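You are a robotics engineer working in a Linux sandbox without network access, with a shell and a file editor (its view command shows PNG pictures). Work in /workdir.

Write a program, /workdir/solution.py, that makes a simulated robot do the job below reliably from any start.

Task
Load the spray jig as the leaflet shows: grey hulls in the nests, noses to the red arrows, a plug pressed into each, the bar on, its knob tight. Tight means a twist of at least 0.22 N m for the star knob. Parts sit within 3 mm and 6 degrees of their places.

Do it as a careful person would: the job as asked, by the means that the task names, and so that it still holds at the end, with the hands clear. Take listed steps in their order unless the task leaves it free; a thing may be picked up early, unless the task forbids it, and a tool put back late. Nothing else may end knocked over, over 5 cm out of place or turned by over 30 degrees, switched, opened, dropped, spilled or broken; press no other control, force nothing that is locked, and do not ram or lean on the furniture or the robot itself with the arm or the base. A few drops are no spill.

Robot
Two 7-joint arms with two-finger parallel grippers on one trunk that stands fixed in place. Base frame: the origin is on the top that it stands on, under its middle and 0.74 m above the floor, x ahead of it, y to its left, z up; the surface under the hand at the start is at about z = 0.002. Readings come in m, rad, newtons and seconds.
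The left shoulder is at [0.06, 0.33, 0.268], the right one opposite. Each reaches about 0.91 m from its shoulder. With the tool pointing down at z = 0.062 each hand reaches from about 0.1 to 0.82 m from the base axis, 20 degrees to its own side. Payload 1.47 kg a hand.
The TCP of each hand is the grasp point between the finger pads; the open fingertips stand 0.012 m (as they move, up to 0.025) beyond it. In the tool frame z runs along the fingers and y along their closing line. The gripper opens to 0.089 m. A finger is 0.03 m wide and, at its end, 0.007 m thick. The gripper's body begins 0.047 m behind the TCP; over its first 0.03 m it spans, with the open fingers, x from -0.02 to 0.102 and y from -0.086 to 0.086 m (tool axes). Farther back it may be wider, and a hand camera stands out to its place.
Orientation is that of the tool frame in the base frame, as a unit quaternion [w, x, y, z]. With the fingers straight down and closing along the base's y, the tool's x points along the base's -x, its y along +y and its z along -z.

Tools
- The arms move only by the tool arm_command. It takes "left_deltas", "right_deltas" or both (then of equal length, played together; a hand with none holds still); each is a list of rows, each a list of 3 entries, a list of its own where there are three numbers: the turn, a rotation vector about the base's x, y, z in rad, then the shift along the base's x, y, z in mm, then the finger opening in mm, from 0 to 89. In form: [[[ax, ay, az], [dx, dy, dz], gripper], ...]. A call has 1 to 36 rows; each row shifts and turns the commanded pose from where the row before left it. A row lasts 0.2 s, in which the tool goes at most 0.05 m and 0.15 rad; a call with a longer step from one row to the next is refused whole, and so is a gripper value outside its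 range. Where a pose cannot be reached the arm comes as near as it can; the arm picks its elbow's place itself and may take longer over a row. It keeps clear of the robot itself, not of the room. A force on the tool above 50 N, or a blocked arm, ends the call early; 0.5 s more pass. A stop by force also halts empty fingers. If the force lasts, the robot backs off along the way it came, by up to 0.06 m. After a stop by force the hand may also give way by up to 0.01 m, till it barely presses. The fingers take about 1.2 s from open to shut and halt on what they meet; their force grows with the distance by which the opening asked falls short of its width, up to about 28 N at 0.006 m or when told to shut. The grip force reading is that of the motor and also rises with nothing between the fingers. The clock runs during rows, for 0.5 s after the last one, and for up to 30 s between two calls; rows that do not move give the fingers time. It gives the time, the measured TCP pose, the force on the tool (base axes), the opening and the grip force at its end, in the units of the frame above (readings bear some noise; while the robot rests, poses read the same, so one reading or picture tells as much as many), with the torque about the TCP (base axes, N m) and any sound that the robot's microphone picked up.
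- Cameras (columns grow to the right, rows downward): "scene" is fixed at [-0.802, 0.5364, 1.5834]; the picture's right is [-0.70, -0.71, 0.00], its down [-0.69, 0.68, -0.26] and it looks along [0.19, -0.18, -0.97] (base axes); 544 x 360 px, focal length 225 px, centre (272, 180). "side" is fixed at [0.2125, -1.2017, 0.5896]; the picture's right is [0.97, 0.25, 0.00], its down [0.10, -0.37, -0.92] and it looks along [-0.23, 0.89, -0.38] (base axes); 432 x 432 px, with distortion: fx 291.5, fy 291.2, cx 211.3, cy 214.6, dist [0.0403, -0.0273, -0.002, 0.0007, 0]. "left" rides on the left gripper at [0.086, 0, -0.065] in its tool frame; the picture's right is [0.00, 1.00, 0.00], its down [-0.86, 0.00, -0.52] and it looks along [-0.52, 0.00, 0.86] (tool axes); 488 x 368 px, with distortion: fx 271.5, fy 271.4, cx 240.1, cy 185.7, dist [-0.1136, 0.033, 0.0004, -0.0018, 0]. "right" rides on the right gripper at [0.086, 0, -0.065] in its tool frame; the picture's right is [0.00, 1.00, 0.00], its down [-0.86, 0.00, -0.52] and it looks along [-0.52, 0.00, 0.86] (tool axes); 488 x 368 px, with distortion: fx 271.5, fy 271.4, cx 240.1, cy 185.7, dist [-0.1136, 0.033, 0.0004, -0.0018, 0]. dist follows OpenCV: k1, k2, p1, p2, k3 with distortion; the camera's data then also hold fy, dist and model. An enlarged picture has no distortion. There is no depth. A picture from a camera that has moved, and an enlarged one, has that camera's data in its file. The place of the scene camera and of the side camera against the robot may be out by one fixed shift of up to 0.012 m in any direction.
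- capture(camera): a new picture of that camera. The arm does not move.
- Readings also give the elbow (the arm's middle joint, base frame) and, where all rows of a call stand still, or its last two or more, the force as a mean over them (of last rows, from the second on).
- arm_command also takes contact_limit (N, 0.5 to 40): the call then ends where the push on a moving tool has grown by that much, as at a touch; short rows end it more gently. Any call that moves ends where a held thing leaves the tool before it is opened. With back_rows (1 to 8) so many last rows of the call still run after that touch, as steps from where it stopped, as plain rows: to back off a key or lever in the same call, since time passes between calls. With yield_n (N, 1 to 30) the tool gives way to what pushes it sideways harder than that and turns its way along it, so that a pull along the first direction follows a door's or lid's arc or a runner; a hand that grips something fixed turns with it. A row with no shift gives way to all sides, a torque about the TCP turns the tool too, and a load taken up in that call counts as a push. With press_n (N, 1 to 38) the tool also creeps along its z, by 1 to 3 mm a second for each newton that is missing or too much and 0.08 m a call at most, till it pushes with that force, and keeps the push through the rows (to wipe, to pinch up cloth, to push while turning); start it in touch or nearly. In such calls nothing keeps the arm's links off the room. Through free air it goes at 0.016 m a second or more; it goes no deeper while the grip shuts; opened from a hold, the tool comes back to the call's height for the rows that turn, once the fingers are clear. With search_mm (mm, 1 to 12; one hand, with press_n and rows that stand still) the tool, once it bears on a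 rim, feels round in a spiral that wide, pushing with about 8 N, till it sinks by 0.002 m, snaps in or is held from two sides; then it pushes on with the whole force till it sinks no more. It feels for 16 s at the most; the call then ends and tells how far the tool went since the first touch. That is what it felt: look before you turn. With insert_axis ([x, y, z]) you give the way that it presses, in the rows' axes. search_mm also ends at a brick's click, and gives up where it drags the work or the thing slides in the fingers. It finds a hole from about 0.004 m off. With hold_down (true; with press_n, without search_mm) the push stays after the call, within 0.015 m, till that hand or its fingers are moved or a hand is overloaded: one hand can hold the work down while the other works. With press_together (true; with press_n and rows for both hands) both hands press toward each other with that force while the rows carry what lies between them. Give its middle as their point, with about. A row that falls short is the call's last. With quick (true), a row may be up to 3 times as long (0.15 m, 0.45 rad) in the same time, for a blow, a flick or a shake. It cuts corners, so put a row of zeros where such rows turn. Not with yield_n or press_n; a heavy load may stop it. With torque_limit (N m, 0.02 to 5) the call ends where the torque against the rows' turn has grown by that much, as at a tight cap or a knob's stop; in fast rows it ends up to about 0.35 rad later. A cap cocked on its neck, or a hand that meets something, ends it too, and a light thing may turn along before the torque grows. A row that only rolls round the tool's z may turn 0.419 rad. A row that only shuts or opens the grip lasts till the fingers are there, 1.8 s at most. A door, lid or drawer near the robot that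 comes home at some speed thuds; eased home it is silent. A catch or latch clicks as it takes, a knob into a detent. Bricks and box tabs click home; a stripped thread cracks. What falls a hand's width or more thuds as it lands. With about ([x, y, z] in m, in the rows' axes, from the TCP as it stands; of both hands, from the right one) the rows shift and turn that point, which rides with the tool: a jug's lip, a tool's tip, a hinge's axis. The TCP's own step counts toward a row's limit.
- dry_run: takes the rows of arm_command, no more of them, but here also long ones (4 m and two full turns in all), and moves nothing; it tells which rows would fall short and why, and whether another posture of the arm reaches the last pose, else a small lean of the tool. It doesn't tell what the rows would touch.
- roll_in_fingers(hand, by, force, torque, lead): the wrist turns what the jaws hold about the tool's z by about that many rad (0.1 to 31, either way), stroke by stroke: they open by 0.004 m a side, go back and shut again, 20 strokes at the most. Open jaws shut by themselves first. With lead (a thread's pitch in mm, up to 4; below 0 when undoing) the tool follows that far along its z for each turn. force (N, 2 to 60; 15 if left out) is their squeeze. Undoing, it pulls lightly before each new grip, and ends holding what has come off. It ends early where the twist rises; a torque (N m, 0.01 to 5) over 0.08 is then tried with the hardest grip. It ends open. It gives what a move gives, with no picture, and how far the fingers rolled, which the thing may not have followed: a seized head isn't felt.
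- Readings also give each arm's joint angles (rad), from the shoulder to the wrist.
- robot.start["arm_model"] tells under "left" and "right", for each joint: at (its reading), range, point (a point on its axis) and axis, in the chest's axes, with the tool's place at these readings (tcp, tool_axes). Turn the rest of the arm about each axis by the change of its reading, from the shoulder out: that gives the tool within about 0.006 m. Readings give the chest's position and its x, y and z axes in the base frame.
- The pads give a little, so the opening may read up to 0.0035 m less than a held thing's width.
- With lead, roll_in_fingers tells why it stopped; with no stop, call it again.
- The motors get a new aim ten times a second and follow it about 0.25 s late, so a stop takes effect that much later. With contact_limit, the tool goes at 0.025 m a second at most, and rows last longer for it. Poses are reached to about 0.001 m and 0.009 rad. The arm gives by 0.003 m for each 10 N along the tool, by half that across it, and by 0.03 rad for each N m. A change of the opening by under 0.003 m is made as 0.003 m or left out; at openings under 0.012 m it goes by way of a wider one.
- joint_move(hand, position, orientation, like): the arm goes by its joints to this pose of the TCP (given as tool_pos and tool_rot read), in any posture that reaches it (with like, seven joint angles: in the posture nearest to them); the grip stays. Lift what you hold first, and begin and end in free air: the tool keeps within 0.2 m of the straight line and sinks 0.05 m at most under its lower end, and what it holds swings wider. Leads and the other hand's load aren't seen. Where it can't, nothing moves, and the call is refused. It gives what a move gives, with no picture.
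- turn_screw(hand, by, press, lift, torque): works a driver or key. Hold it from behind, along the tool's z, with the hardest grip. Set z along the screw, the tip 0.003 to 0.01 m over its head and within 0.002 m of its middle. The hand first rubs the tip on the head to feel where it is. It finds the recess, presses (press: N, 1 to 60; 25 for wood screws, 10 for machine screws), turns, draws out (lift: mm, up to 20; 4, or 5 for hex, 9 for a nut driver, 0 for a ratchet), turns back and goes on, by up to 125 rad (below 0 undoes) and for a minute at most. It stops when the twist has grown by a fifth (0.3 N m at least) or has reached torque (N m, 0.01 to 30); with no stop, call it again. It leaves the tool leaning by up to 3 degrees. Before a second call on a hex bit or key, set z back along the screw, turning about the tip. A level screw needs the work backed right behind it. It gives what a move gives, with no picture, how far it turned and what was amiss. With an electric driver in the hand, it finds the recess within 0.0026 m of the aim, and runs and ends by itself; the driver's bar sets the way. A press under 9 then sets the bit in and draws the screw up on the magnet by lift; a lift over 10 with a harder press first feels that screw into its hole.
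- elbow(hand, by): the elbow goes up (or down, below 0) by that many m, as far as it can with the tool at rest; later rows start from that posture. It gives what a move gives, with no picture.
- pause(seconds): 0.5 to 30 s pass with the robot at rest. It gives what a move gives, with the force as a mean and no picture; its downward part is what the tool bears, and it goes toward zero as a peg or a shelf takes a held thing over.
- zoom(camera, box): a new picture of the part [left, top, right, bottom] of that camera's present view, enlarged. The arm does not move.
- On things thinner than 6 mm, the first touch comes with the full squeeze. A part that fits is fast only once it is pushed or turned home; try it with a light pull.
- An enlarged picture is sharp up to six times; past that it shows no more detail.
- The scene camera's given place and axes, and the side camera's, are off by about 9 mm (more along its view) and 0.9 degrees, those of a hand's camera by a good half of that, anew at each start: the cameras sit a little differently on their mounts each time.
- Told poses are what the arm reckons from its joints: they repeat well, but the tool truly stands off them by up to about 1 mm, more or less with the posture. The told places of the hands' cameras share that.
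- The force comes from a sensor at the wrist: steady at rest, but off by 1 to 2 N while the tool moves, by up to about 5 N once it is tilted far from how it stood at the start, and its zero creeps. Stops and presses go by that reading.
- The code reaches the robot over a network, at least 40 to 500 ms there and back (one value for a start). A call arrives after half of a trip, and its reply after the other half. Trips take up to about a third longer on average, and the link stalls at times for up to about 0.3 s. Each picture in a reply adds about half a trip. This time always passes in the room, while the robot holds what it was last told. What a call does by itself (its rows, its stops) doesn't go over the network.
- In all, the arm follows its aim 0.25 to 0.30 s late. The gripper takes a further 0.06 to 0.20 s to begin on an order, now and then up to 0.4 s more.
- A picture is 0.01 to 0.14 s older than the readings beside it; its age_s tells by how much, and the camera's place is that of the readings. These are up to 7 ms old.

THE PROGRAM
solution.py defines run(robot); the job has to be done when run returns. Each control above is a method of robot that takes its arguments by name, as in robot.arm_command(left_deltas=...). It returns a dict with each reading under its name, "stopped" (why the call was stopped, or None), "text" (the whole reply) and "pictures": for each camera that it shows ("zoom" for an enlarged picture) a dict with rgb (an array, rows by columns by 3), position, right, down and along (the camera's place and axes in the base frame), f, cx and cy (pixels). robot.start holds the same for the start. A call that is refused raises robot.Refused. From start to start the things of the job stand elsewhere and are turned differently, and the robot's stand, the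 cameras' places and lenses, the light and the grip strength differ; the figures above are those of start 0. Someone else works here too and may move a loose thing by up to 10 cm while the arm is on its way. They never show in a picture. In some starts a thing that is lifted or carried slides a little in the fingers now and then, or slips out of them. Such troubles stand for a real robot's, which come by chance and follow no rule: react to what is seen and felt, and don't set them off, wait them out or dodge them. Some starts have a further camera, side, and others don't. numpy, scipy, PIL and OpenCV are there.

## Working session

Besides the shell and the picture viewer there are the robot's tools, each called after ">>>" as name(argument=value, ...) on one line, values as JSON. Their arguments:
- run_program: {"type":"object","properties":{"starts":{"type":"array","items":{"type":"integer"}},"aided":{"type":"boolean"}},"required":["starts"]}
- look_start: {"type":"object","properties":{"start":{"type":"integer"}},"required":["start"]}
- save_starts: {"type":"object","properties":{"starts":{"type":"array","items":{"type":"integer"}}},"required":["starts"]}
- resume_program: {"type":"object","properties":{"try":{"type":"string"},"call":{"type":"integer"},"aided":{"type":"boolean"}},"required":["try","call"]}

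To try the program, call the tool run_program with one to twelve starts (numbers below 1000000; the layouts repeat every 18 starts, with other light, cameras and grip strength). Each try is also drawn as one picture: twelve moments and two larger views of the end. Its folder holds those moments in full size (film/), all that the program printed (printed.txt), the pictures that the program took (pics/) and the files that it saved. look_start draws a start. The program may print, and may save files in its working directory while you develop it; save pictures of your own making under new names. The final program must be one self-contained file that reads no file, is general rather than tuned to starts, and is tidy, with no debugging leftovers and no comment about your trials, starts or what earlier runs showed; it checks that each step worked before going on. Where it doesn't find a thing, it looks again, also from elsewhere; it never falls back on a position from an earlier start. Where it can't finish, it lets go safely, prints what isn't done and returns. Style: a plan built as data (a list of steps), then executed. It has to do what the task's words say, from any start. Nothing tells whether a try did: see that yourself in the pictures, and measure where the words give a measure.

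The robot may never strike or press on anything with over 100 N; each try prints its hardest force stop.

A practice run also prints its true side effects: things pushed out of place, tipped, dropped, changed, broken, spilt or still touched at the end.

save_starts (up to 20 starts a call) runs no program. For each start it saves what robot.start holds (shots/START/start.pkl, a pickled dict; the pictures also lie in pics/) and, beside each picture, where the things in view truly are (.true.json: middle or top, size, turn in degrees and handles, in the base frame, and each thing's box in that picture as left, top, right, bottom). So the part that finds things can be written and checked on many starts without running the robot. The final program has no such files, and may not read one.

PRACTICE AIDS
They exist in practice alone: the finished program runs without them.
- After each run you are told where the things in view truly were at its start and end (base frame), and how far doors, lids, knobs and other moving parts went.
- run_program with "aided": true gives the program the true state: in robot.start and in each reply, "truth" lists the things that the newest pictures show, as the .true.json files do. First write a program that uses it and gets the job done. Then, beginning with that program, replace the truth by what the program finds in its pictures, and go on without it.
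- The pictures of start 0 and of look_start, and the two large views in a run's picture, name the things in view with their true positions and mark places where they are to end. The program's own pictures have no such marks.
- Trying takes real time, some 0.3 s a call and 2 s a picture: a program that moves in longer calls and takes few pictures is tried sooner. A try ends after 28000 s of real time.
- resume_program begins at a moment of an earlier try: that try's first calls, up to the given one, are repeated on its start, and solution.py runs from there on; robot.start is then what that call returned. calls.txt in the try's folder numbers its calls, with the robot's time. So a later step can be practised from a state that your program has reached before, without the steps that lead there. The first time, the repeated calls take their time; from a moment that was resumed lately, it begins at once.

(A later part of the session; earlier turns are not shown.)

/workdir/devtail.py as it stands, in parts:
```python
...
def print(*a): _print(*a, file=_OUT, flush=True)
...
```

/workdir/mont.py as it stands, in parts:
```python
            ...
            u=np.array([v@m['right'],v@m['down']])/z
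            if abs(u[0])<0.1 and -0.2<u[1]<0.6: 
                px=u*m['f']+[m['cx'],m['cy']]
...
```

View /workdir/mont81.png

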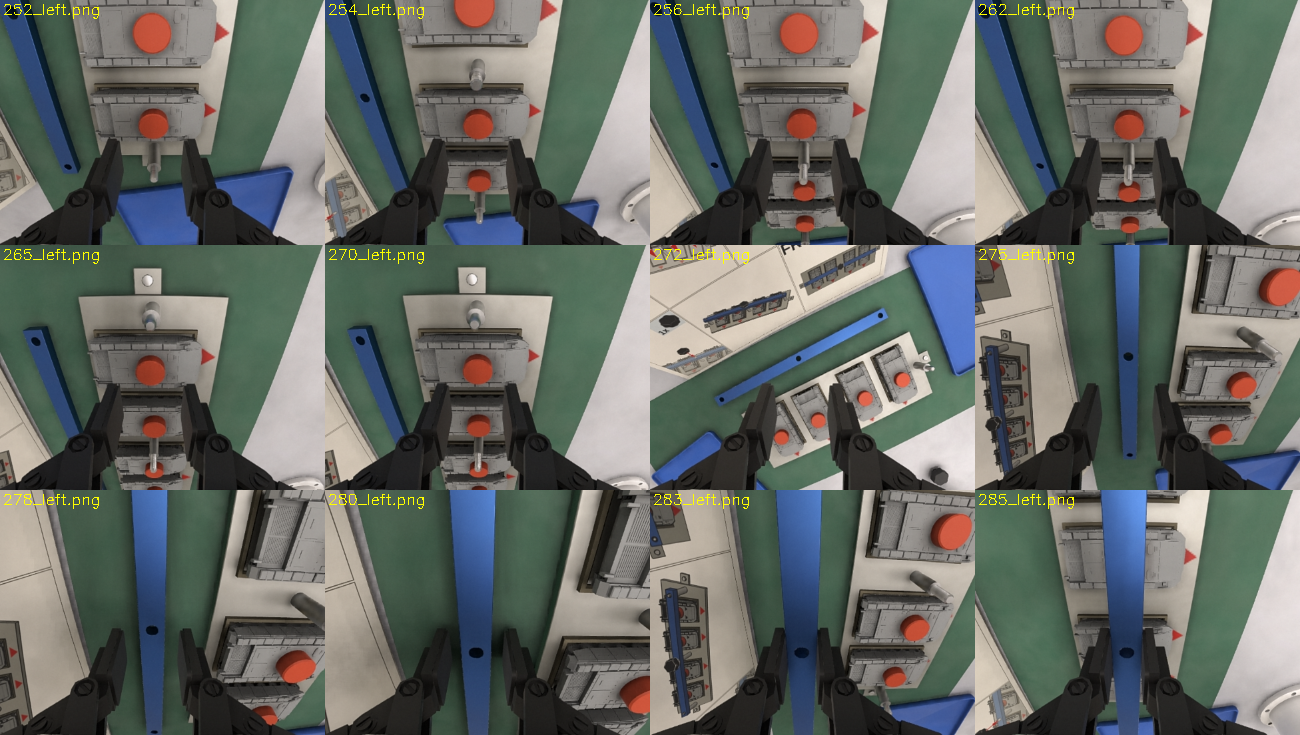

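>>> run_program(starts=[85,86,87,88,89,90,91,92,93,94,95,96], aided=false)

```text
start 85: the program ran to its end; ended at 632 s after 280 calls; force stops 0; side effects: none; picture: runs/043_start85/film.png
truly, at the start (base frame, m): primed hull middle [0.288, 0.566, 0.017], turned -69.0 degrees; primed hull middle [0.314, 0.488, 0.017], turned -74.0 degrees; primed hull middle [0.399, -0.154, 0.017], turned 96.0 degrees; primed hull middle [0.404, -0.236, 0.017], turned -88.0 degrees; clamp bar middle [0.491, 0.253, 0.008], turned -94.0 degrees; masking plug middle [0.174, 0.527, 0.015], turned -71.0 degrees; masking plug middle [0.201, 0.449, 0.015], turned -71.0 degrees; masking plug middle [0.279, -0.162, 0.015], turned -86.0 degrees; masking plug middle [0.284, -0.244, 0.015], turned -86.0 degrees; star knob middle [0.141, 0.087, 0.011], turned -145.0 degrees; leaflet middle [0.642, 0.137, 0.133], turned -92.0 degrees; blue kitting tray middle [0.259, 0.512, 0.007], turned -71.0 degrees; blue kitting tray middle [0.357, -0.198, 0.007], turned -86.0 degrees
truly, at the end (base frame, m): primed hull middle [0.369, 0.28, 0.021], turned -90.0 degrees; primed hull middle [0.37, 0.206, 0.021], turned -90.0 degrees; primed hull middle [0.369, 0.114, 0.021], turned -90.0 degrees; primed hull middle [0.368, 0.04, 0.021], turned -90.0 degrees; clamp bar middle [0.366, 0.16, 0.048], turned -90.0 degrees; masking plug middle [0.365, 0.28, 0.033], turned -131.0 degrees; masking plug middle [0.366, 0.206, 0.033], turned -131.0 degrees; masking plug middle [0.365, 0.114, 0.033], turned -56.0 degrees; masking plug middle [0.364, 0.04, 0.033], turned -56.0 degrees; star knob middle [0.365, 0.16, 0.065], turned -87.0 degrees; blue kitting tray middle [0.357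, -0.198, 0.007], turned -86.0 degrees; blue kitting tray middle [0.259, 0.512, 0.007], turned -71.0 degrees; shipping label middle [0.259, -0.56, 0.075], turned -90.0 degrees; label feeder middle [0.285, -0.56, 0.038], turned -90.0 degrees; green model box middle [0.074, -0.52, 0.021], turned -2.0 degrees
Done: jig located with the right camera
Done: jig located with the left camera
Done: hull in nest 2
Done: hull in nest 1
Done: hull in nest 3
Done: hull in nest 4
Done: plug in hull 3
Done: plug in hull 4
Done: plug in hull 2
Done: plug in hull 1
Done: hull 1 centred
Done: hull 2 centred
Done: hull 3 centred
Done: hull 4 centred
Done: bar on its posts
Done: knob tight
Done: hands clear

start 86: the program ran to its end; ended at 602 s after 266 calls; force stops 0; side effects: none; picture: runs/043_start86/film.png
truly, at the start (base frame, m): primed hull middle [0.483, 0.363, 0.017], turned -73.0 degrees; primed hull middle [0.504, 0.284, 0.017], turned -78.0 degrees; primed hull middle [0.329, -0.33, 0.017], turned 108.0 degrees; primed hull middle [0.352, -0.409, 0.017], turned -76.0 degrees; clamp bar middle [0.507, -0.026, 0.008], turned -90.0 degrees; masking plug middle [0.367, 0.332, 0.015], turned -75.0 degrees; masking plug middle [0.388, 0.253, 0.015], turned -75.0 degrees; masking plug middle [0.214, -0.364, 0.015], turned -74.0 degrees; masking plug middle [0.237, -0.443, 0.015], turned -74.0 degrees; star knob middle [0.164, -0.175, 0.011], turned 143.0 degrees; blue kitting tray middle [0.45, 0.312, 0.007], turned -75.0 degrees; leaflet middle [0.648, -0.04, 0.133], turned -90.0 degrees; blue kitting tray middle [0.297, -0.382, 0.007], turned -74.0 degrees
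truly, at the end (base frame, m): primed hull middle [0.37, 0.005, 0.021], turned -90.0 degrees; primed hull middle [0.37, 0.08, 0.021], turned -90.0 degrees; primed hull middle [0.369, -0.161, 0.021], turned -90.0 degrees; primed hull middle [0.37, -0.086, 0.021], turned -90.0 degrees; clamp bar middle [0.366, -0.04, 0.048], turned -90.0 degrees; masking plug middle [0.365, -0.161, 0.033], turned -135.0 degrees; masking plug middle [0.366, 0.08, 0.033], turned -14.0 degrees; masking plug middle [0.366, -0.086, 0.033], turned -14.0 degrees; star knob middle [0.365, -0.04, 0.065], turned 149.0 degrees; blue kitting tray middle [0.297, -0.382, 0.007], turned -74.0 degrees; blue kitting tray middle [0.45, 0.312, 0.007], turned -75.0 degrees; shipping label middle [0.259, -0.76, 0.075], turned -90.0 degrees; label feeder middle [0.285, -0.76, 0.038], turned -90.0 degrees; green model box middle [0.074, -0.72, 0.021], turned -2.0 degrees
Done: jig located with the right camera
Done: jig located with the left camera
Done: hull in nest 2
Done: hull in nest 1
Done: hull in nest 3
Done: hull in nest 4
Done: plug in hull 3
Done: plug in hull 4
Done: plug in hull 2
Done: plug in hull 1
Done: hull 1 centred
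Done: hull 2 centred
Done: hull 3 centred
Done: hull 4 centred
Done: bar on its posts
Done: knob tight
Done: hands clear

start 87: the program ran to its end; ended at 598 s after 284 calls; force stops 0; side effects: none; picture: runs/043_start87/film.png
truly, at the start (base frame, m): primed hull middle [0.323, 0.361, 0.017], turned -59.0 degrees; primed hull middle [0.363, 0.289, 0.017], turned -64.0 degrees; primed hull middle [0.313, -0.334, 0.017], turned 94.0 degrees; primed hull middle [0.316, -0.416, 0.017], turned -90.0 degrees; clamp bar middle [0.481, -0.068, 0.008], turned 101.0 degrees; masking plug middle [0.218, 0.302, 0.015], turned -61.0 degrees; masking plug middle [0.258, 0.231, 0.015], turned -61.0 degrees; masking plug middle [0.193, -0.338, 0.015], turned -88.0 degrees; masking plug middle [0.196, -0.42, 0.015], turned -88.0 degrees; star knob middle [0.247, -0.221, 0.012], turned -116.0 degrees; leaflet middle [0.644, -0.036, 0.133], turned -88.0 degrees; blue kitting tray middle [0.303, 0.303, 0.007], turned -61.0 degrees; blue kitting tray middle [0.269, -0.377, 0.007], turned -88.0 degrees
truly, at the end (base frame, m): primed hull middle [0.369, 0.006, 0.021], turned -90.0 degrees; primed hull middle [0.369, 0.08, 0.021], turned -90.0 degrees; primed hull middle [0.369, -0.16, 0.021], turned -90.0 degrees; primed hull middle [0.369, -0.086, 0.021], turned -90.0 degrees; clamp bar middle [0.365, -0.04, 0.048], turned 90.0 degrees; masking plug middle [0.365, -0.16, 0.033], turned -91.0 degrees; masking plug middle [0.365, 0.006, 0.033], turned -28.0 degrees; masking plug middle [0.365, -0.086, 0.033], turned -28.0 degrees; star knob middle [0.365, -0.04, 0.065], turned -149.0 degrees; blue kitting tray middle [0.303, 0.303, 0.007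], turned -61.0 degrees; blue kitting tray middle [0.27, -0.377, 0.007], turned -88.0 degrees; shipping label middle [0.259, -0.76, 0.075], turned -90.0 degrees; label feeder middle [0.285, -0.76, 0.038], turned -90.0 degrees; green model box middle [0.074, -0.72, 0.021], turned -2.0 degrees
Done: jig located with the right camera
Done: jig located with the left camera
Done: hull in nest 2
Done: hull in nest 1
Done: hull in nest 3
Done: hull in nest 4
Done: plug in hull 3
Done: plug in hull 4
Done: plug in hull 2
Done: plug in hull 1
Done: hull 1 centred
Done: hull 2 centred
Done: hull 3 centred
Done: hull 4 centred
Done: bar on its posts
Done: knob tight
Done: hands clear

start 88: the program ran to its end; ended at 595 s after 280 calls; force stops 0; side effects: none; picture: runs/043_start88/film.png
truly, at the start (base frame, m): primed hull middle [0.356, 0.379, 0.017], turned -67.0 degrees; primed hull middle [0.386, 0.303, 0.017], turned -72.0 degrees; primed hull middle [0.467, -0.321, 0.017], turned 93.0 degrees; primed hull middle [0.468, -0.403, 0.017], turned -91.0 degrees; clamp bar middle [0.479, -0.062, 0.008], turned -92.0 degrees; masking plug middle [0.274, 0.259, 0.015], turned -69.0 degrees; masking plug middle [0.347, -0.322, 0.015], turned -89.0 degrees; masking plug middle [0.348, -0.404, 0.015], turned -89.0 degrees; star knob middle [0.18, 0.094, 0.011], turned -95.0 degrees; blue kitting tray middle [0.329, 0.325, 0.007], turned -69.0 degrees; leaflet middle [0.637, -0.01, 0.133], turned -89.0 degrees; blue kitting tray middle [0.422, -0.362, 0.007], turned -89.0 degrees
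truly, at the end (base frame, m): primed hull middle [0.369, 0.006, 0.021], turned -90.0 degrees; primed hull middle [0.369, 0.08, 0.021], turned -90.0 degrees; primed hull middle [0.37, -0.086, 0.021], turned -90.0 degrees; primed hull middle [0.368, -0.16, 0.021], turned -90.0 degrees; clamp bar middle [0.365, -0.04, 0.048], turned -90.0 degrees; masking plug middle [0.365, 0.08, 0.033], turned -99.0 degrees; masking plug middle [0.365, 0.006, 0.033], turned -99.0 degrees; masking plug middle [0.366, -0.086, 0.033], turned -59.0 degrees; masking plug middle [0.364, -0.16, 0.033], turned -60.0 degrees; star knob middle [0.365, -0.04, 0.065], turned -164.0 degrees; blue kitting tray middle [0.329, 0.325, 0.007], turned -69.0 degrees; blue kitting tray middle [0.422, -0.362, 0.007], turned -89.0 degrees; shipping label middle [0.259, -0.76, 0.075], turned -90.0 degrees; label feeder middle [0.285, -0.76, 0.038], turned -90.0 degrees; green model box middle [0.074, -0.72, 0.021], turned -2.0 degrees
Done: jig located with the right camera
Done: jig located with the left camera
Done: hull in nest 2
Done: hull in nest 1
Done: hull in nest 3
Done: hull in nest 4
Done: plug in hull 3
Done: plug in hull 4
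Done: plug in hull 2
Done: plug in hull 1
Done: hull 1 centred
Done: hull 2 centred
Done: hull 3 centred
Done: hull 4 centred
Done: bar on its posts
Done: knob tight
Done: hands clear

start 89: the program ran to its end; ended at 665 s after 269 calls; force stops 0; side effects: none; picture: runs/043_start89/film.png
truly, at the start (base frame, m): primed hull middle [0.302, 0.467, 0.017], turned -60.0 degrees; primed hull middle [0.34, 0.395, 0.017], turned -65.0 degrees; primed hull middle [0.416, -0.267, 0.017], turned 90.0 degrees; primed hull middle [0.413, -0.349, 0.017], turned -94.0 degrees; clamp bar middle [0.493, 0.087, 0.008], turned -83.0 degrees; masking plug middle [0.196, 0.411, 0.015], turned -62.0 degrees; masking plug middle [0.234, 0.339, 0.015], turned -62.0 degrees; masking plug middle [0.296, -0.263, 0.015], turned -92.0 degrees; masking plug middle [0.293, -0.345, 0.015], turned -92.0 degrees; star knob middle [0.229, 0.202, 0.012], turned 82.0 degrees; blue kitting tray middle [0.281, 0.41, 0.007], turned -62.0 degrees; leaflet middle [0.648, 0.028, 0.133], turned -90.0 degrees; blue kitting tray middle [0.37, -0.307, 0.007], turned -92.0 degrees
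truly, at the end (base frame, m): primed hull middle [0.37, 0.106, 0.021], turned -90.0 degrees; primed hull middle [0.369, 0.18, 0.021], turned -90.0 degrees; primed hull middle [0.369, 0.014, 0.021], turned -90.0 degrees; primed hull middle [0.369, -0.06, 0.021], turned -90.0 degrees; clamp bar middle [0.365, 0.059, 0.048], turned -90.0 degrees; masking plug middle [0.366, 0.106, 0.033], turned -122.0 degrees; masking plug middle [0.365, 0.18, 0.033], turned -88.0 degrees; masking plug middle [0.365, -0.06, 0.033], turned -92.0 degrees; masking plug middle [0.365, 0.014, 0.033], turned -32.0 degrees; star knob middle [0.365, 0.06, 0.065], turned 32.0 degrees; blue kitting tray middle [0.37, -0.307, 0.007], turned -92.0 degrees; blue kitting tray middle [0.281, 0.41, 0.007], turned -62.0 degrees; shipping label middle [0.259, -0.66, 0.075], turned -90.0 degrees; label feeder middle [0.285, -0.66, 0.038], turned -90.0 degrees; green model box middle [0.074, -0.62, 0.021], turned -2.0 degrees
Done: jig located with the right camera
Done: jig located with the left camera
Done: hull in nest 2
hull in nest 1: the hull is not where it was seen
Done: hull in nest 1
Done: hull in nest 3
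Done: hull in nest 4
Done: plug in hull 3
Done: plug in hull 4
Done: plug in hull 2
Done: plug in hull 1
Done: hull 1 centred
Done: hull 2 centred
Done: hull 3 centred
Done: hull 4 centred
Done: bar on its posts
Done: knob tight
Done: hands clear

start 90: the program ran to its end; ended at 616 s after 267 calls; force stops 0; side effects: none; picture: runs/043_start90/film.png
truly, at the start (base frame, m): primed hull middle [0.313, 0.486, 0.017], turned -70.0 degrees; primed hull middle [0.338, 0.408, 0.017], turned -75.0 degrees; primed hull middle [0.456, -0.237, 0.017], turned 100.0 degrees; primed hull middle [0.468, -0.318, 0.017], turned -84.0 degrees; clamp bar middle [0.438, 0.065, 0.008], turned -96.0 degrees; masking plug middle [0.199, 0.45, 0.015], turned -72.0 degrees; masking plug middle [0.224, 0.372, 0.015], turned -72.0 degrees; masking plug middle [0.338, -0.254, 0.015], turned -82.0 degrees; masking plug middle [0.349, -0.335, 0.015], turned -82.0 degrees; star knob middle [0.158, -0.115, 0.011], turned 157.0 degrees; leaflet middle [0.599, 0.06, 0.133], turned -91.0 degrees; blue kitting tray middle [0.418, -0.284, 0.007], turned -82.0 degrees; blue kitting tray middle [0.283, 0.434, 0.007], turned -72.0 degrees
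truly, at the end (base frame, m): primed hull middle [0.321, 0.18, 0.021], turned -90.0 degrees; primed hull middle [0.319, 0.106, 0.021], turned -90.0 degrees; primed hull middle [0.319, -0.06, 0.021], turned -90.0 degrees; primed hull middle [0.318, 0.014, 0.021], turned -90.0 degrees; clamp bar middle [0.315, 0.06, 0.048], turned -90.0 degrees; masking plug middle [0.314, 0.014, 0.033], turned -52.0 degrees; masking plug middle [0.315, -0.06, 0.033], turned -21.0 degrees; star knob middle [0.315, 0.06, 0.065], turned 149.0 degrees; blue kitting tray middle [0.283, 0.434, 0.007], turned -72.0 degrees; blue kitting tray middle [0.418, -0.284, 0.007], turned -82.0 degrees; shipping label middle [0.209, -0.66, 0.075], turned -90.0 degrees; label feeder middle [0.235, -0.66, 0.038], turned -90.0 degrees
Done: jig located with the right camera
Done: jig located with the left camera
Done: hull in nest 2
Done: hull in nest 1
Done: hull in nest 3
Done: hull in nest 4
Done: plug in hull 3
Done: plug in hull 4
Done: plug in hull 2
Done: plug in hull 1
Done: hull 1 centred
Done: hull 2 centred
Done: hull 3 centred
Done: hull 4 centred
Done: bar on its posts
Done: knob tight
Done: hands clear

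start 91: the program ran to its end; ended at 647 s after 296 calls; force stops 0; side effects: none; picture: runs/043_start91/film.png
truly, at the start (base frame, m): primed hull middle [0.37, 0.366, 0.017], turned -111.0 degrees; primed hull middle [0.337, 0.291, 0.017], turned -116.0 degrees; primed hull middle [0.38, -0.288, 0.017], turned 103.0 degrees; primed hull middle [0.395, -0.369, 0.017], turned -81.0 degrees; clamp bar middle [0.455, -0.004, 0.008], turned -87.0 degrees; masking plug middle [0.262, -0.311, 0.015], turned -79.0 degrees; masking plug middle [0.277, -0.391, 0.015], turned -79.0 degrees; star knob middle [0.023, -0.182, 0.011], turned 49.0 degrees; leaflet middle [0.598, 0.01, 0.133], turned -90.0 degrees; blue kitting tray middle [0.312, 0.346, 0.007], turned -113.0 degrees; blue kitting tray middle [0.343, -0.337, 0.007], turned -79.0 degrees
truly, at the end (base frame, m): primed hull middle [0.32, 0.13, 0.021], turned -90.0 degrees; primed hull middle [0.319, 0.056, 0.021], turned -90.0 degrees; primed hull middle [0.317, -0.036, 0.021], turned -90.0 degrees; primed hull middle [0.319, -0.11, 0.021], turned -90.0 degrees; clamp bar middle [0.315, 0.009, 0.048], turned -90.0 degrees; masking plug middle [0.315, 0.056, 0.033], turned 156.0 degrees; masking plug middle [0.316, 0.13, 0.033], turned -143.0 degrees; masking plug middle [0.313, -0.036, 0.033], turned -16.0 degrees; masking plug middle [0.315, -0.11, 0.033], turned -20.0 degrees; star knob middle [0.315, 0.01, 0.065], turned -28.0 degrees; blue kitting tray middle [0.343, -0.337, 0.007], turned -79.0 degrees; blue kitting tray middle [0.312, 0.346, 0.007], turned -113.0 degrees; shipping label middle [0.209, -0.71, 0.075], turned -90.0 degrees; label feeder middle [0.235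, -0.71, 0.038], turned -90.0 degrees
Done: jig located with the right camera
Done: jig located with the left camera
Done: hull in nest 2
Done: hull in nest 1
Done: hull in nest 3
Done: hull in nest 4
Done: plug in hull 3
Done: plug in hull 4
Done: plug in hull 2
Done: plug in hull 1
Done: hull 1 centred
Done: hull 2 centred
Done: hull 3 centred
Done: hull 4 centred
Done: bar on its posts
knob tight: the knob has to be set down and taken anew
Done: knob tight
Done: hands clear

start 92: the program ran to its end; ended at 611 s after 265 calls; force stops 0; side effects: none; picture: runs/043_start92/film.png
truly, at the start (base frame, m): primed hull middle [0.367, 0.358, 0.017], turned -63.0 degrees; primed hull middle [0.402, 0.283, 0.017], turned -68.0 degrees; primed hull middle [0.344, -0.356, 0.017], turned 97.0 degrees; primed hull middle [0.351, -0.438, 0.017], turned -87.0 degrees; clamp bar middle [0.485, -0.109, 0.008], turned -89.0 degrees; masking plug middle [0.259, 0.307, 0.015], turned -65.0 degrees; masking plug middle [0.293, 0.233, 0.015], turned -65.0 degrees; masking plug middle [0.224, -0.366, 0.015], turned -85.0 degrees; masking plug middle [0.231, -0.448, 0.015], turned -85.0 degrees; star knob middle [0.224, 0.022, 0.012], turned -175.0 degrees; blue kitting tray middle [0.303, -0.401, 0.007], turned -85.0 degrees; leaflet middle [0.647, 0.0, 0.133], turned -89.0 degrees; blue kitting tray middle [0.344, 0.302, 0.007], turned -65.0 degrees
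truly, at the end (base frame, m): primed hull middle [0.37, 0.005, 0.021], turned -90.0 degrees; primed hull middle [0.369, 0.08, 0.021], turned -90.0 degrees; primed hull middle [0.369, -0.086, 0.021], turned -90.0 degrees; primed hull middle [0.369, -0.16, 0.021], turned -90.0 degrees; clamp bar middle [0.365, -0.039, 0.048], turned -90.0 degrees; masking plug middle [0.366, 0.005, 0.033], turned -126.0 degrees; masking plug middle [0.365, -0.16, 0.033], turned -95.0 degrees; masking plug middle [0.365, -0.086, 0.033], turned -25.0 degrees; star knob middle [0.365, -0.04, 0.065], turned 151.0 degrees; blue kitting tray middle [0.303, -0.401, 0.007], turned -85.0 degrees; blue kitting tray middle [0.344, 0.302, 0.007], turned -65.0 degrees; shipping label middle [0.259, -0.76, 0.075], turned -90.0 degrees; label feeder middle [0.285, -0.76, 0.038], turned -90.0 degrees; green model box middle [0.074, -0.72, 0.021], turned -2.0 degrees
Done: jig located with the right camera
Done: jig located with the left camera
Done: hull in nest 2
Done: hull in nest 1
Done: hull in nest 3
Done: hull in nest 4
Done: plug in hull 3
Done: plug in hull 4
Done: plug in hull 2
Done: plug in hull 1
Done: hull 1 centred
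Done: hull 2 centred
Done: hull 3 centred
Done: hull 4 centred
Done: bar on its posts
Done: knob tight
Done: hands clear

start 93: the program ran to its end; ended at 647 s after 277 calls; force stops 0; side effects: none; picture: runs/043_start93/film.png
truly, at the start (base frame, m): primed hull middle [0.348, 0.384, 0.017], turned -97.0 degrees; primed hull middle [0.335, 0.304, 0.017], turned -102.0 degrees; primed hull middle [0.355, -0.275, 0.017], turned 102.0 degrees; primed hull middle [0.369, -0.356, 0.017], turned -82.0 degrees; clamp bar middle [0.51, 0.041, 0.008], turned -91.0 degrees; masking plug middle [0.237, -0.295, 0.015], turned -80.0 degrees; masking plug middle [0.251, -0.376, 0.015], turned -80.0 degrees; star knob middle [0.178, 0.058, 0.011], turned 75.0 degrees; leaflet middle [0.643, -0.027, 0.133], turned -88.0 degrees; blue kitting tray middle [0.297, 0.351, 0.007], turned -99.0 degrees; blue kitting tray middle [0.318, -0.323, 0.007], turned -80.0 degrees
truly, at the end (base frame, m): primed hull middle [0.369, 0.13, 0.021], turned -90.0 degrees; primed hull middle [0.369, 0.056, 0.021], turned -90.0 degrees; primed hull middle [0.37, -0.036, 0.021], turned -90.0 degrees; primed hull middle [0.369, -0.11, 0.021], turned -90.0 degrees; clamp bar middle [0.365, 0.01, 0.048], turned -90.0 degrees; masking plug middle [0.366, -0.036, 0.033], turned -51.0 degrees; masking plug middle [0.365, -0.11, 0.033], turned -50.0 degrees; star knob middle [0.365, 0.01, 0.065], turned 30.0 degrees; blue kitting tray middle [0.297, 0.351, 0.007], turned -99.0 degrees; blue kitting tray middle [0.318, -0.323, 0.007], turned -80.0 degrees; shipping label middle [0.259, -0.71, 0.075], turned -90.0 degrees; label feeder middle [0.285, -0.71, 0.038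], turned -90.0 degrees; green model box middle [0.074, -0.67, 0.021], turned -2.0 degrees
Done: jig located with the right camera
Done: jig located with the left camera
Done: hull in nest 2
Done: hull in nest 1
Done: hull in nest 3
Done: hull in nest 4
Done: plug in hull 3
Done: plug in hull 4
Done: plug in hull 2
Done: plug in hull 1
Done: hull 1 centred
Done: hull 2 centred
Done: hull 3 centred
Done: hull 4 centred
Done: bar on its posts
Done: knob tight
Done: hands clear

start 94: the program ran to its end; ended at 539 s after 260 calls; force stops 0; side effects: none; picture: runs/043_start94/film.png
truly, at the start (base frame, m): primed hull middle [0.348, 0.402, 0.017], turned -95.0 degrees; primed hull middle [0.338, 0.321, 0.017], turned -100.0 degrees; primed hull middle [0.37, -0.316, 0.017], turned 83.0 degrees; primed hull middle [0.357, -0.397, 0.017], turned -101.0 degrees; clamp bar middle [0.453, -0.014, 0.008], turned -84.0 degrees; masking plug middle [0.219, 0.335, 0.015], turned -97.0 degrees; masking plug middle [0.252, -0.297, 0.015], turned -99.0 degrees; masking plug middle [0.238, -0.378, 0.015], turned -99.0 degrees; star knob middle [0.192, -0.136, 0.012], turned -145.0 degrees; leaflet middle [0.601, -0.035, 0.133], turned -90.0 degrees; blue kitting tray middle [0.319, -0.35, 0.007], turned -99.0 degrees; blue kitting tray middle [0.299, 0.367, 0.007], turned -97.0 degrees
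truly, at the end (base frame, m): primed hull middle [0.319, 0.13, 0.021], turned -90.0 degrees; primed hull middle [0.319, 0.056, 0.021], turned -90.0 degrees; primed hull middle [0.32, -0.036, 0.021], turned -90.0 degrees; primed hull middle [0.319, -0.11, 0.021], turned -90.0 degrees; clamp bar middle [0.316, 0.009, 0.048], turned -90.0 degrees; masking plug middle [0.315, -0.11, 0.033], turned -71.0 degrees; masking plug middle [0.316, -0.036, 0.033], turned -10.0 degrees; star knob middle [0.315, 0.01, 0.065], turned -149.0 degrees; blue kitting tray middle [0.319, -0.349, 0.007], turned -100.0 degrees; blue kitting tray middle [0.299, 0.367, 0.007], turned -97.0 degrees; shipping label middle [0.209, -0.71, 0.075], turned -90.0 degrees; label feeder middle [0.235, -0.71, 0.038], turned -90.0 degrees
Done: jig located with the right camera
Done: jig located with the left camera
Done: hull in nest 2
Done: hull in nest 1
Done: hull in nest 3
Done: hull in nest 4
Done: plug in hull 3
Done: plug in hull 4
Done: plug in hull 2
Done: plug in hull 1
Done: hull 1 centred
Done: hull 2 centred
Done: hull 3 centred
Done: hull 4 centred
Done: bar on its posts
Done: knob tight
Done: hands clear

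start 95: the program ran to its end; ended at 586 s after 300 calls; force stops 0; side effects: none; picture: runs/043_start95/film.png
truly, at the start (base frame, m): primed hull middle [0.366, 0.371, 0.017], turned -86.0 degrees; primed hull middle [0.368, 0.289, 0.017], turned -91.0 degrees; primed hull middle [0.387, -0.374, 0.017], turned 91.0 degrees; primed hull middle [0.385, -0.456, 0.017], turned -93.0 degrees; clamp bar middle [0.503, -0.081, 0.008], turned -89.0 degrees; masking plug middle [0.246, 0.367, 0.015], turned -88.0 degrees; masking plug middle [0.248, 0.285, 0.015], turned -88.0 degrees; masking plug middle [0.267, -0.371, 0.015], turned -91.0 degrees; masking plug middle [0.265, -0.453, 0.015], turned -91.0 degrees; star knob middle [0.125, 0.032, 0.011], turned 24.0 degrees; blue kitting tray middle [0.322, 0.328, 0.007], turned -88.0 degrees; leaflet middle [0.641, -0.12, 0.133], turned -91.0 degrees; blue kitting tray middle [0.341, -0.414, 0.007], turned -91.0 degrees
truly, at the end (base frame, m): primed hull middle [0.369, 0.006, 0.021], turned -90.0 degrees; primed hull middle [0.369, 0.08, 0.021], turned -90.0 degrees; primed hull middle [0.369, -0.085, 0.021], turned -90.0 degrees; primed hull middle [0.369, -0.16, 0.021], turned -90.0 degrees; clamp bar middle [0.365, -0.039, 0.048], turned -90.0 degrees; masking plug middle [0.365, 0.006, 0.033], turned -148.0 degrees; masking plug middle [0.365, 0.08, 0.033], turned -118.0 degrees; masking plug middle [0.365, -0.085, 0.033], turned -73.0 degrees; masking plug middle [0.365, -0.16, 0.033], turned -32.0 degrees; star knob middle [0.365, -0.04, 0.065], turned 31.0 degrees; blue kitting tray middle [0.341, -0.414, 0.007], turned -92.0 degrees; blue kitting tray middle [0.322,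 0.328, 0.007], turned -88.0 degrees; shipping label middle [0.259, -0.76, 0.075], turned -90.0 degrees; label feeder middle [0.285, -0.76, 0.038], turned -90.0 degrees; green model box middle [0.074, -0.72, 0.021], turned -2.0 degrees
Done: jig located with the right camera
Done: jig located with the left camera
Done: hull in nest 2
Done: hull in nest 1
hull in nest 3: the hull does not sit in its nest
Done: hull in nest 3
Done: hull in nest 4
Done: plug in hull 3
Done: plug in hull 4
Done: plug in hull 2
Done: plug in hull 1
Done: hull 1 centred
Done: hull 2 centred
Done: hull 3 centred
Done: hull 4 centred
Done: bar on its posts
Done: knob tight
Done: hands clear

start 96: the program ran to its end; ended at 646 s after 309 calls; force stops 0; side effects: none; picture: runs/043_start96/film.png
truly, at the start (base frame, m): primed hull middle [0.418, 0.328, 0.017], turned -82.0 degrees; primed hull middle [0.426, 0.246, 0.017], turned -87.0 degrees; primed hull middle [0.324, -0.351, 0.017], turned 84.0 degrees; primed hull middle [0.312, -0.433, 0.017], turned -100.0 degrees; clamp bar middle [0.462, -0.058, 0.008], turned -89.0 degrees; masking plug middle [0.299, 0.316, 0.015], turned -84.0 degrees; masking plug middle [0.307, 0.234, 0.015], turned -84.0 degrees; masking plug middle [0.205, -0.334, 0.015], turned -98.0 degrees; masking plug middle [0.194, -0.415, 0.015], turned -98.0 degrees; star knob middle [0.188, -0.129, 0.011], turned 15.0 degrees; blue kitting tray middle [0.377, 0.282, 0.007], turned -84.0 degrees; leaflet middle [0.638, -0.049, 0.133], turned -89.0 degrees; blue kitting tray middle [0.274, -0.385, 0.007], turned -98.0 degrees
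truly, at the end (base frame, m): primed hull middle [0.369, 0.081, 0.021], turned -90.0 degrees; primed hull middle [0.369, 0.006, 0.021], turned -90.0 degrees; primed hull middle [0.369, -0.161, 0.021], turned -90.0 degrees; primed hull middle [0.369, -0.086, 0.021], turned -90.0 degrees; clamp bar middle [0.366, -0.04, 0.048], turned -90.0 degrees; masking plug middle [0.365, -0.161, 0.033], turned -114.0 degrees; masking plug middle [0.365, 0.081, 0.033], turned -40.0 degrees; masking plug middle [0.365, -0.086, 0.033], turned -39.0 degrees; star knob middle [0.365, -0.04, 0.065], turned -27.0 degrees; blue kitting tray middle [0.377, 0.282, 0.007], turned -84.0 degrees; blue kitting tray middle [0.274, -0.385, 0.007], turned -98.0 degrees; shipping label middle [0.259, -0.76, 0.075], turned -90.0 degrees; label feeder middle [0.285, -0.76, 0.038], turned -90.0 degrees; green model box middle [0.074, -0.72, 0.021], turned -2.0 degrees
Done: jig located with the right camera
Done: jig located with the left camera
hull in nest 2: the hull is not where it was seen
Done: hull in nest 2
Done: hull in nest 1
Done: hull in nest 3
Done: hull in nest 4
Done: plug in hull 3
Done: plug in hull 4
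Done: plug in hull 2
Done: plug in hull 1
Done: hull 1 centred
Done: hull 2 centred
Done: hull 3 centred
Done: hull 4 centred
Done: bar on its posts
Done: knob tight
Done: hands clear
```

```bash
cd /workdir && cmp solution.py runs/043_start95/solution.py && echo same && sed -i 's/abs(u\[0\])<0.1 and -0.2<u\[1\]<0.6/abs(u[0])<0.15 and -0.2<u[1]<0.6/' mont.py && python3 mont.py 043 && python3 - <<'E'
import glob,cv2,numpy as np
fs=sorted(glob.glob('runs/043_start95/pics/*.png'))
print([f.split('/')[-1][:-4] for f in fs if int(f.split('/')[-1][:3])<175])
E
sed -n 55,125p runs/043_start95/calls.txt | awk '{printf "%s:%s:%s ", $1,$2,substr($4,1,3)}'
```

```text
same
['000_left', '000_right', '000_scene', '000_side', '004_right', '006_right', '009_right', '011_right', '015_left', '018_left', '020_left', '023_left', '025_left', '029_left', '031_left', '034_left', '037_left', '041_left', '045_left', '048_left', '051_left', '055_left', '057_left', '059_left', '063_left', '065_left', '069_left', '072_left', '076_right', '080_right', '082_right', '084_right', '088_right', '091_right', '094_right', '099_right', '102_right', '105_right', '107_right', '109_right', '113_right', '115_right', '117_right', '121_right', '123_right', '127_right', '130_right', '132_right', '135_right', '137_right', '140_right', '143_right', '145_right', '148_right', '150_right', '154_right', '157_right', '159_right', '163_right', '165_right', '167_right', '171_right', '173_right']
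55:82.7:arm 56:82.7:cap 57:84.0:arm 58:85.5:arm 59:85.6:cap 60:87.5:joi 61:88.8:joi 62:88.9:cap 63:91.0:arm 64:92.6:joi 65:92.6:cap 66:95.1:arm 67:95.2:cap 68:97.0:arm 69:97.1:cap 70:99.1:arm 71:100.9:arm 72:100.9:cap 73:104.5:joi 74:104.5:cap 75:107.7:arm 76:109.3:arm 77:109.3:cap 78:110.6:arm 79:111.5:arm 80:112.8:arm 81:112.9:cap 82:114.1:arm 83:115.7:arm 84:115.8:cap 85:119.6:joi 86:119.7:cap 87:122.6:joi 88:122.7:cap 89:124.4:joi 90:124.5:cap 91:128.3:arm 92:129.8:joi 93:129.8:cap 94:132.1:arm 95:132.2:cap 96:134.3:arm 97:134.3:cap 98:136.4:arm 99:138.2:arm 100:138.2:cap 101:139.1:joi 102:139.2:cap 103:142.4:arm 104:144.3:arm 105:144.4:cap 106:145.6:arm 107:147.2:arm 108:147.2:cap 109:149.2:joi 110:149.2:cap 111:152.1:joi 112:152.2:cap 113:154.0:joi 114:154.1:cap 115:158.0:arm 116:159.6:joi 117:159.7:cap 118:162.1:arm 119:162.2:cap 120:164.3:arm 121:164.3:cap 122:166.3:arm 123:168.1:arm 124:168.2:cap 125:170.2:joi 
```

View /workdir/mont.png

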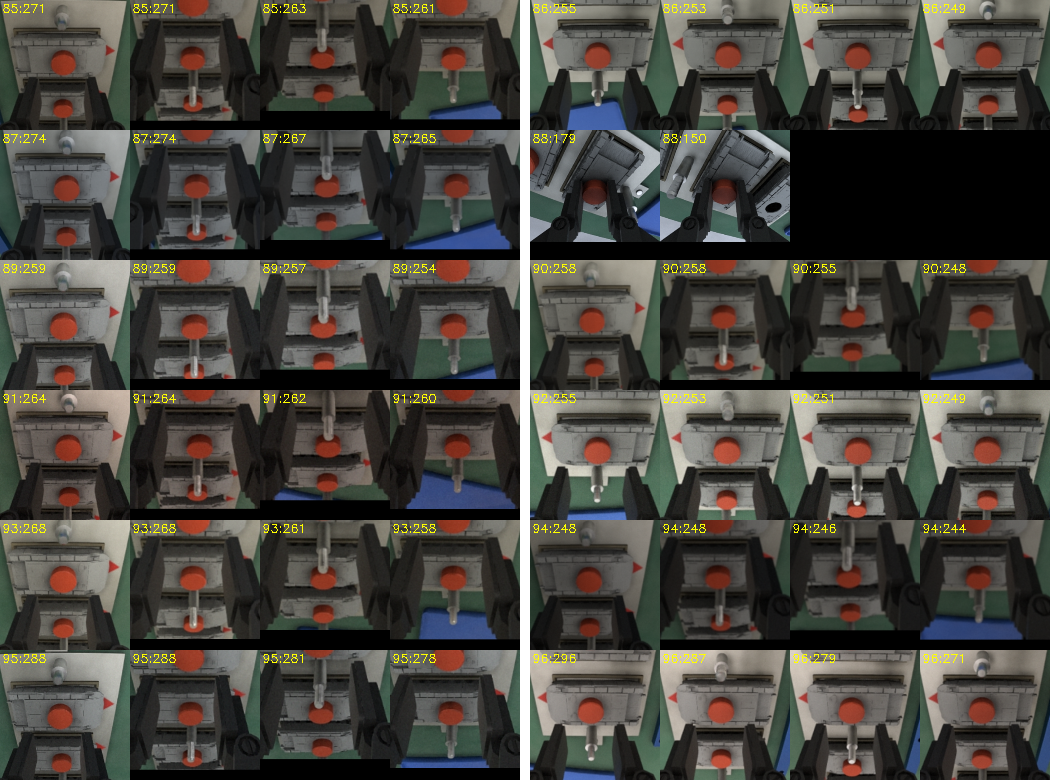

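```bash
cd /workdir && cat > strip.py <<'E'
import sys,glob,cv2,numpy as np
d,a,b=sys.argv[1],int(sys.argv[2]),int(sys.argv[3])
fs=[f for f in sorted(glob.glob(f'runs/{d}/pics/*.png')) if a<=int(f.split('/')[-1][:3])<=b]
ims=[]
for f in fs[:16]:
    im=cv2.resize(cv2.imread(f),(325,245)); cv2.putText(im,f.split('/')[-1],(2,14),0,0.5,(0,255,255),1); ims.append(im)
while len(ims)%4: ims.append(ims[0]*0)
cv2.imwrite('strip.png',np.vstack([np.hstack(ims[i:i+4]) for i in range(0,len(ims),4)]))
E
python3 strip.py 043_start95 80 123
```

```text
(no output)
```

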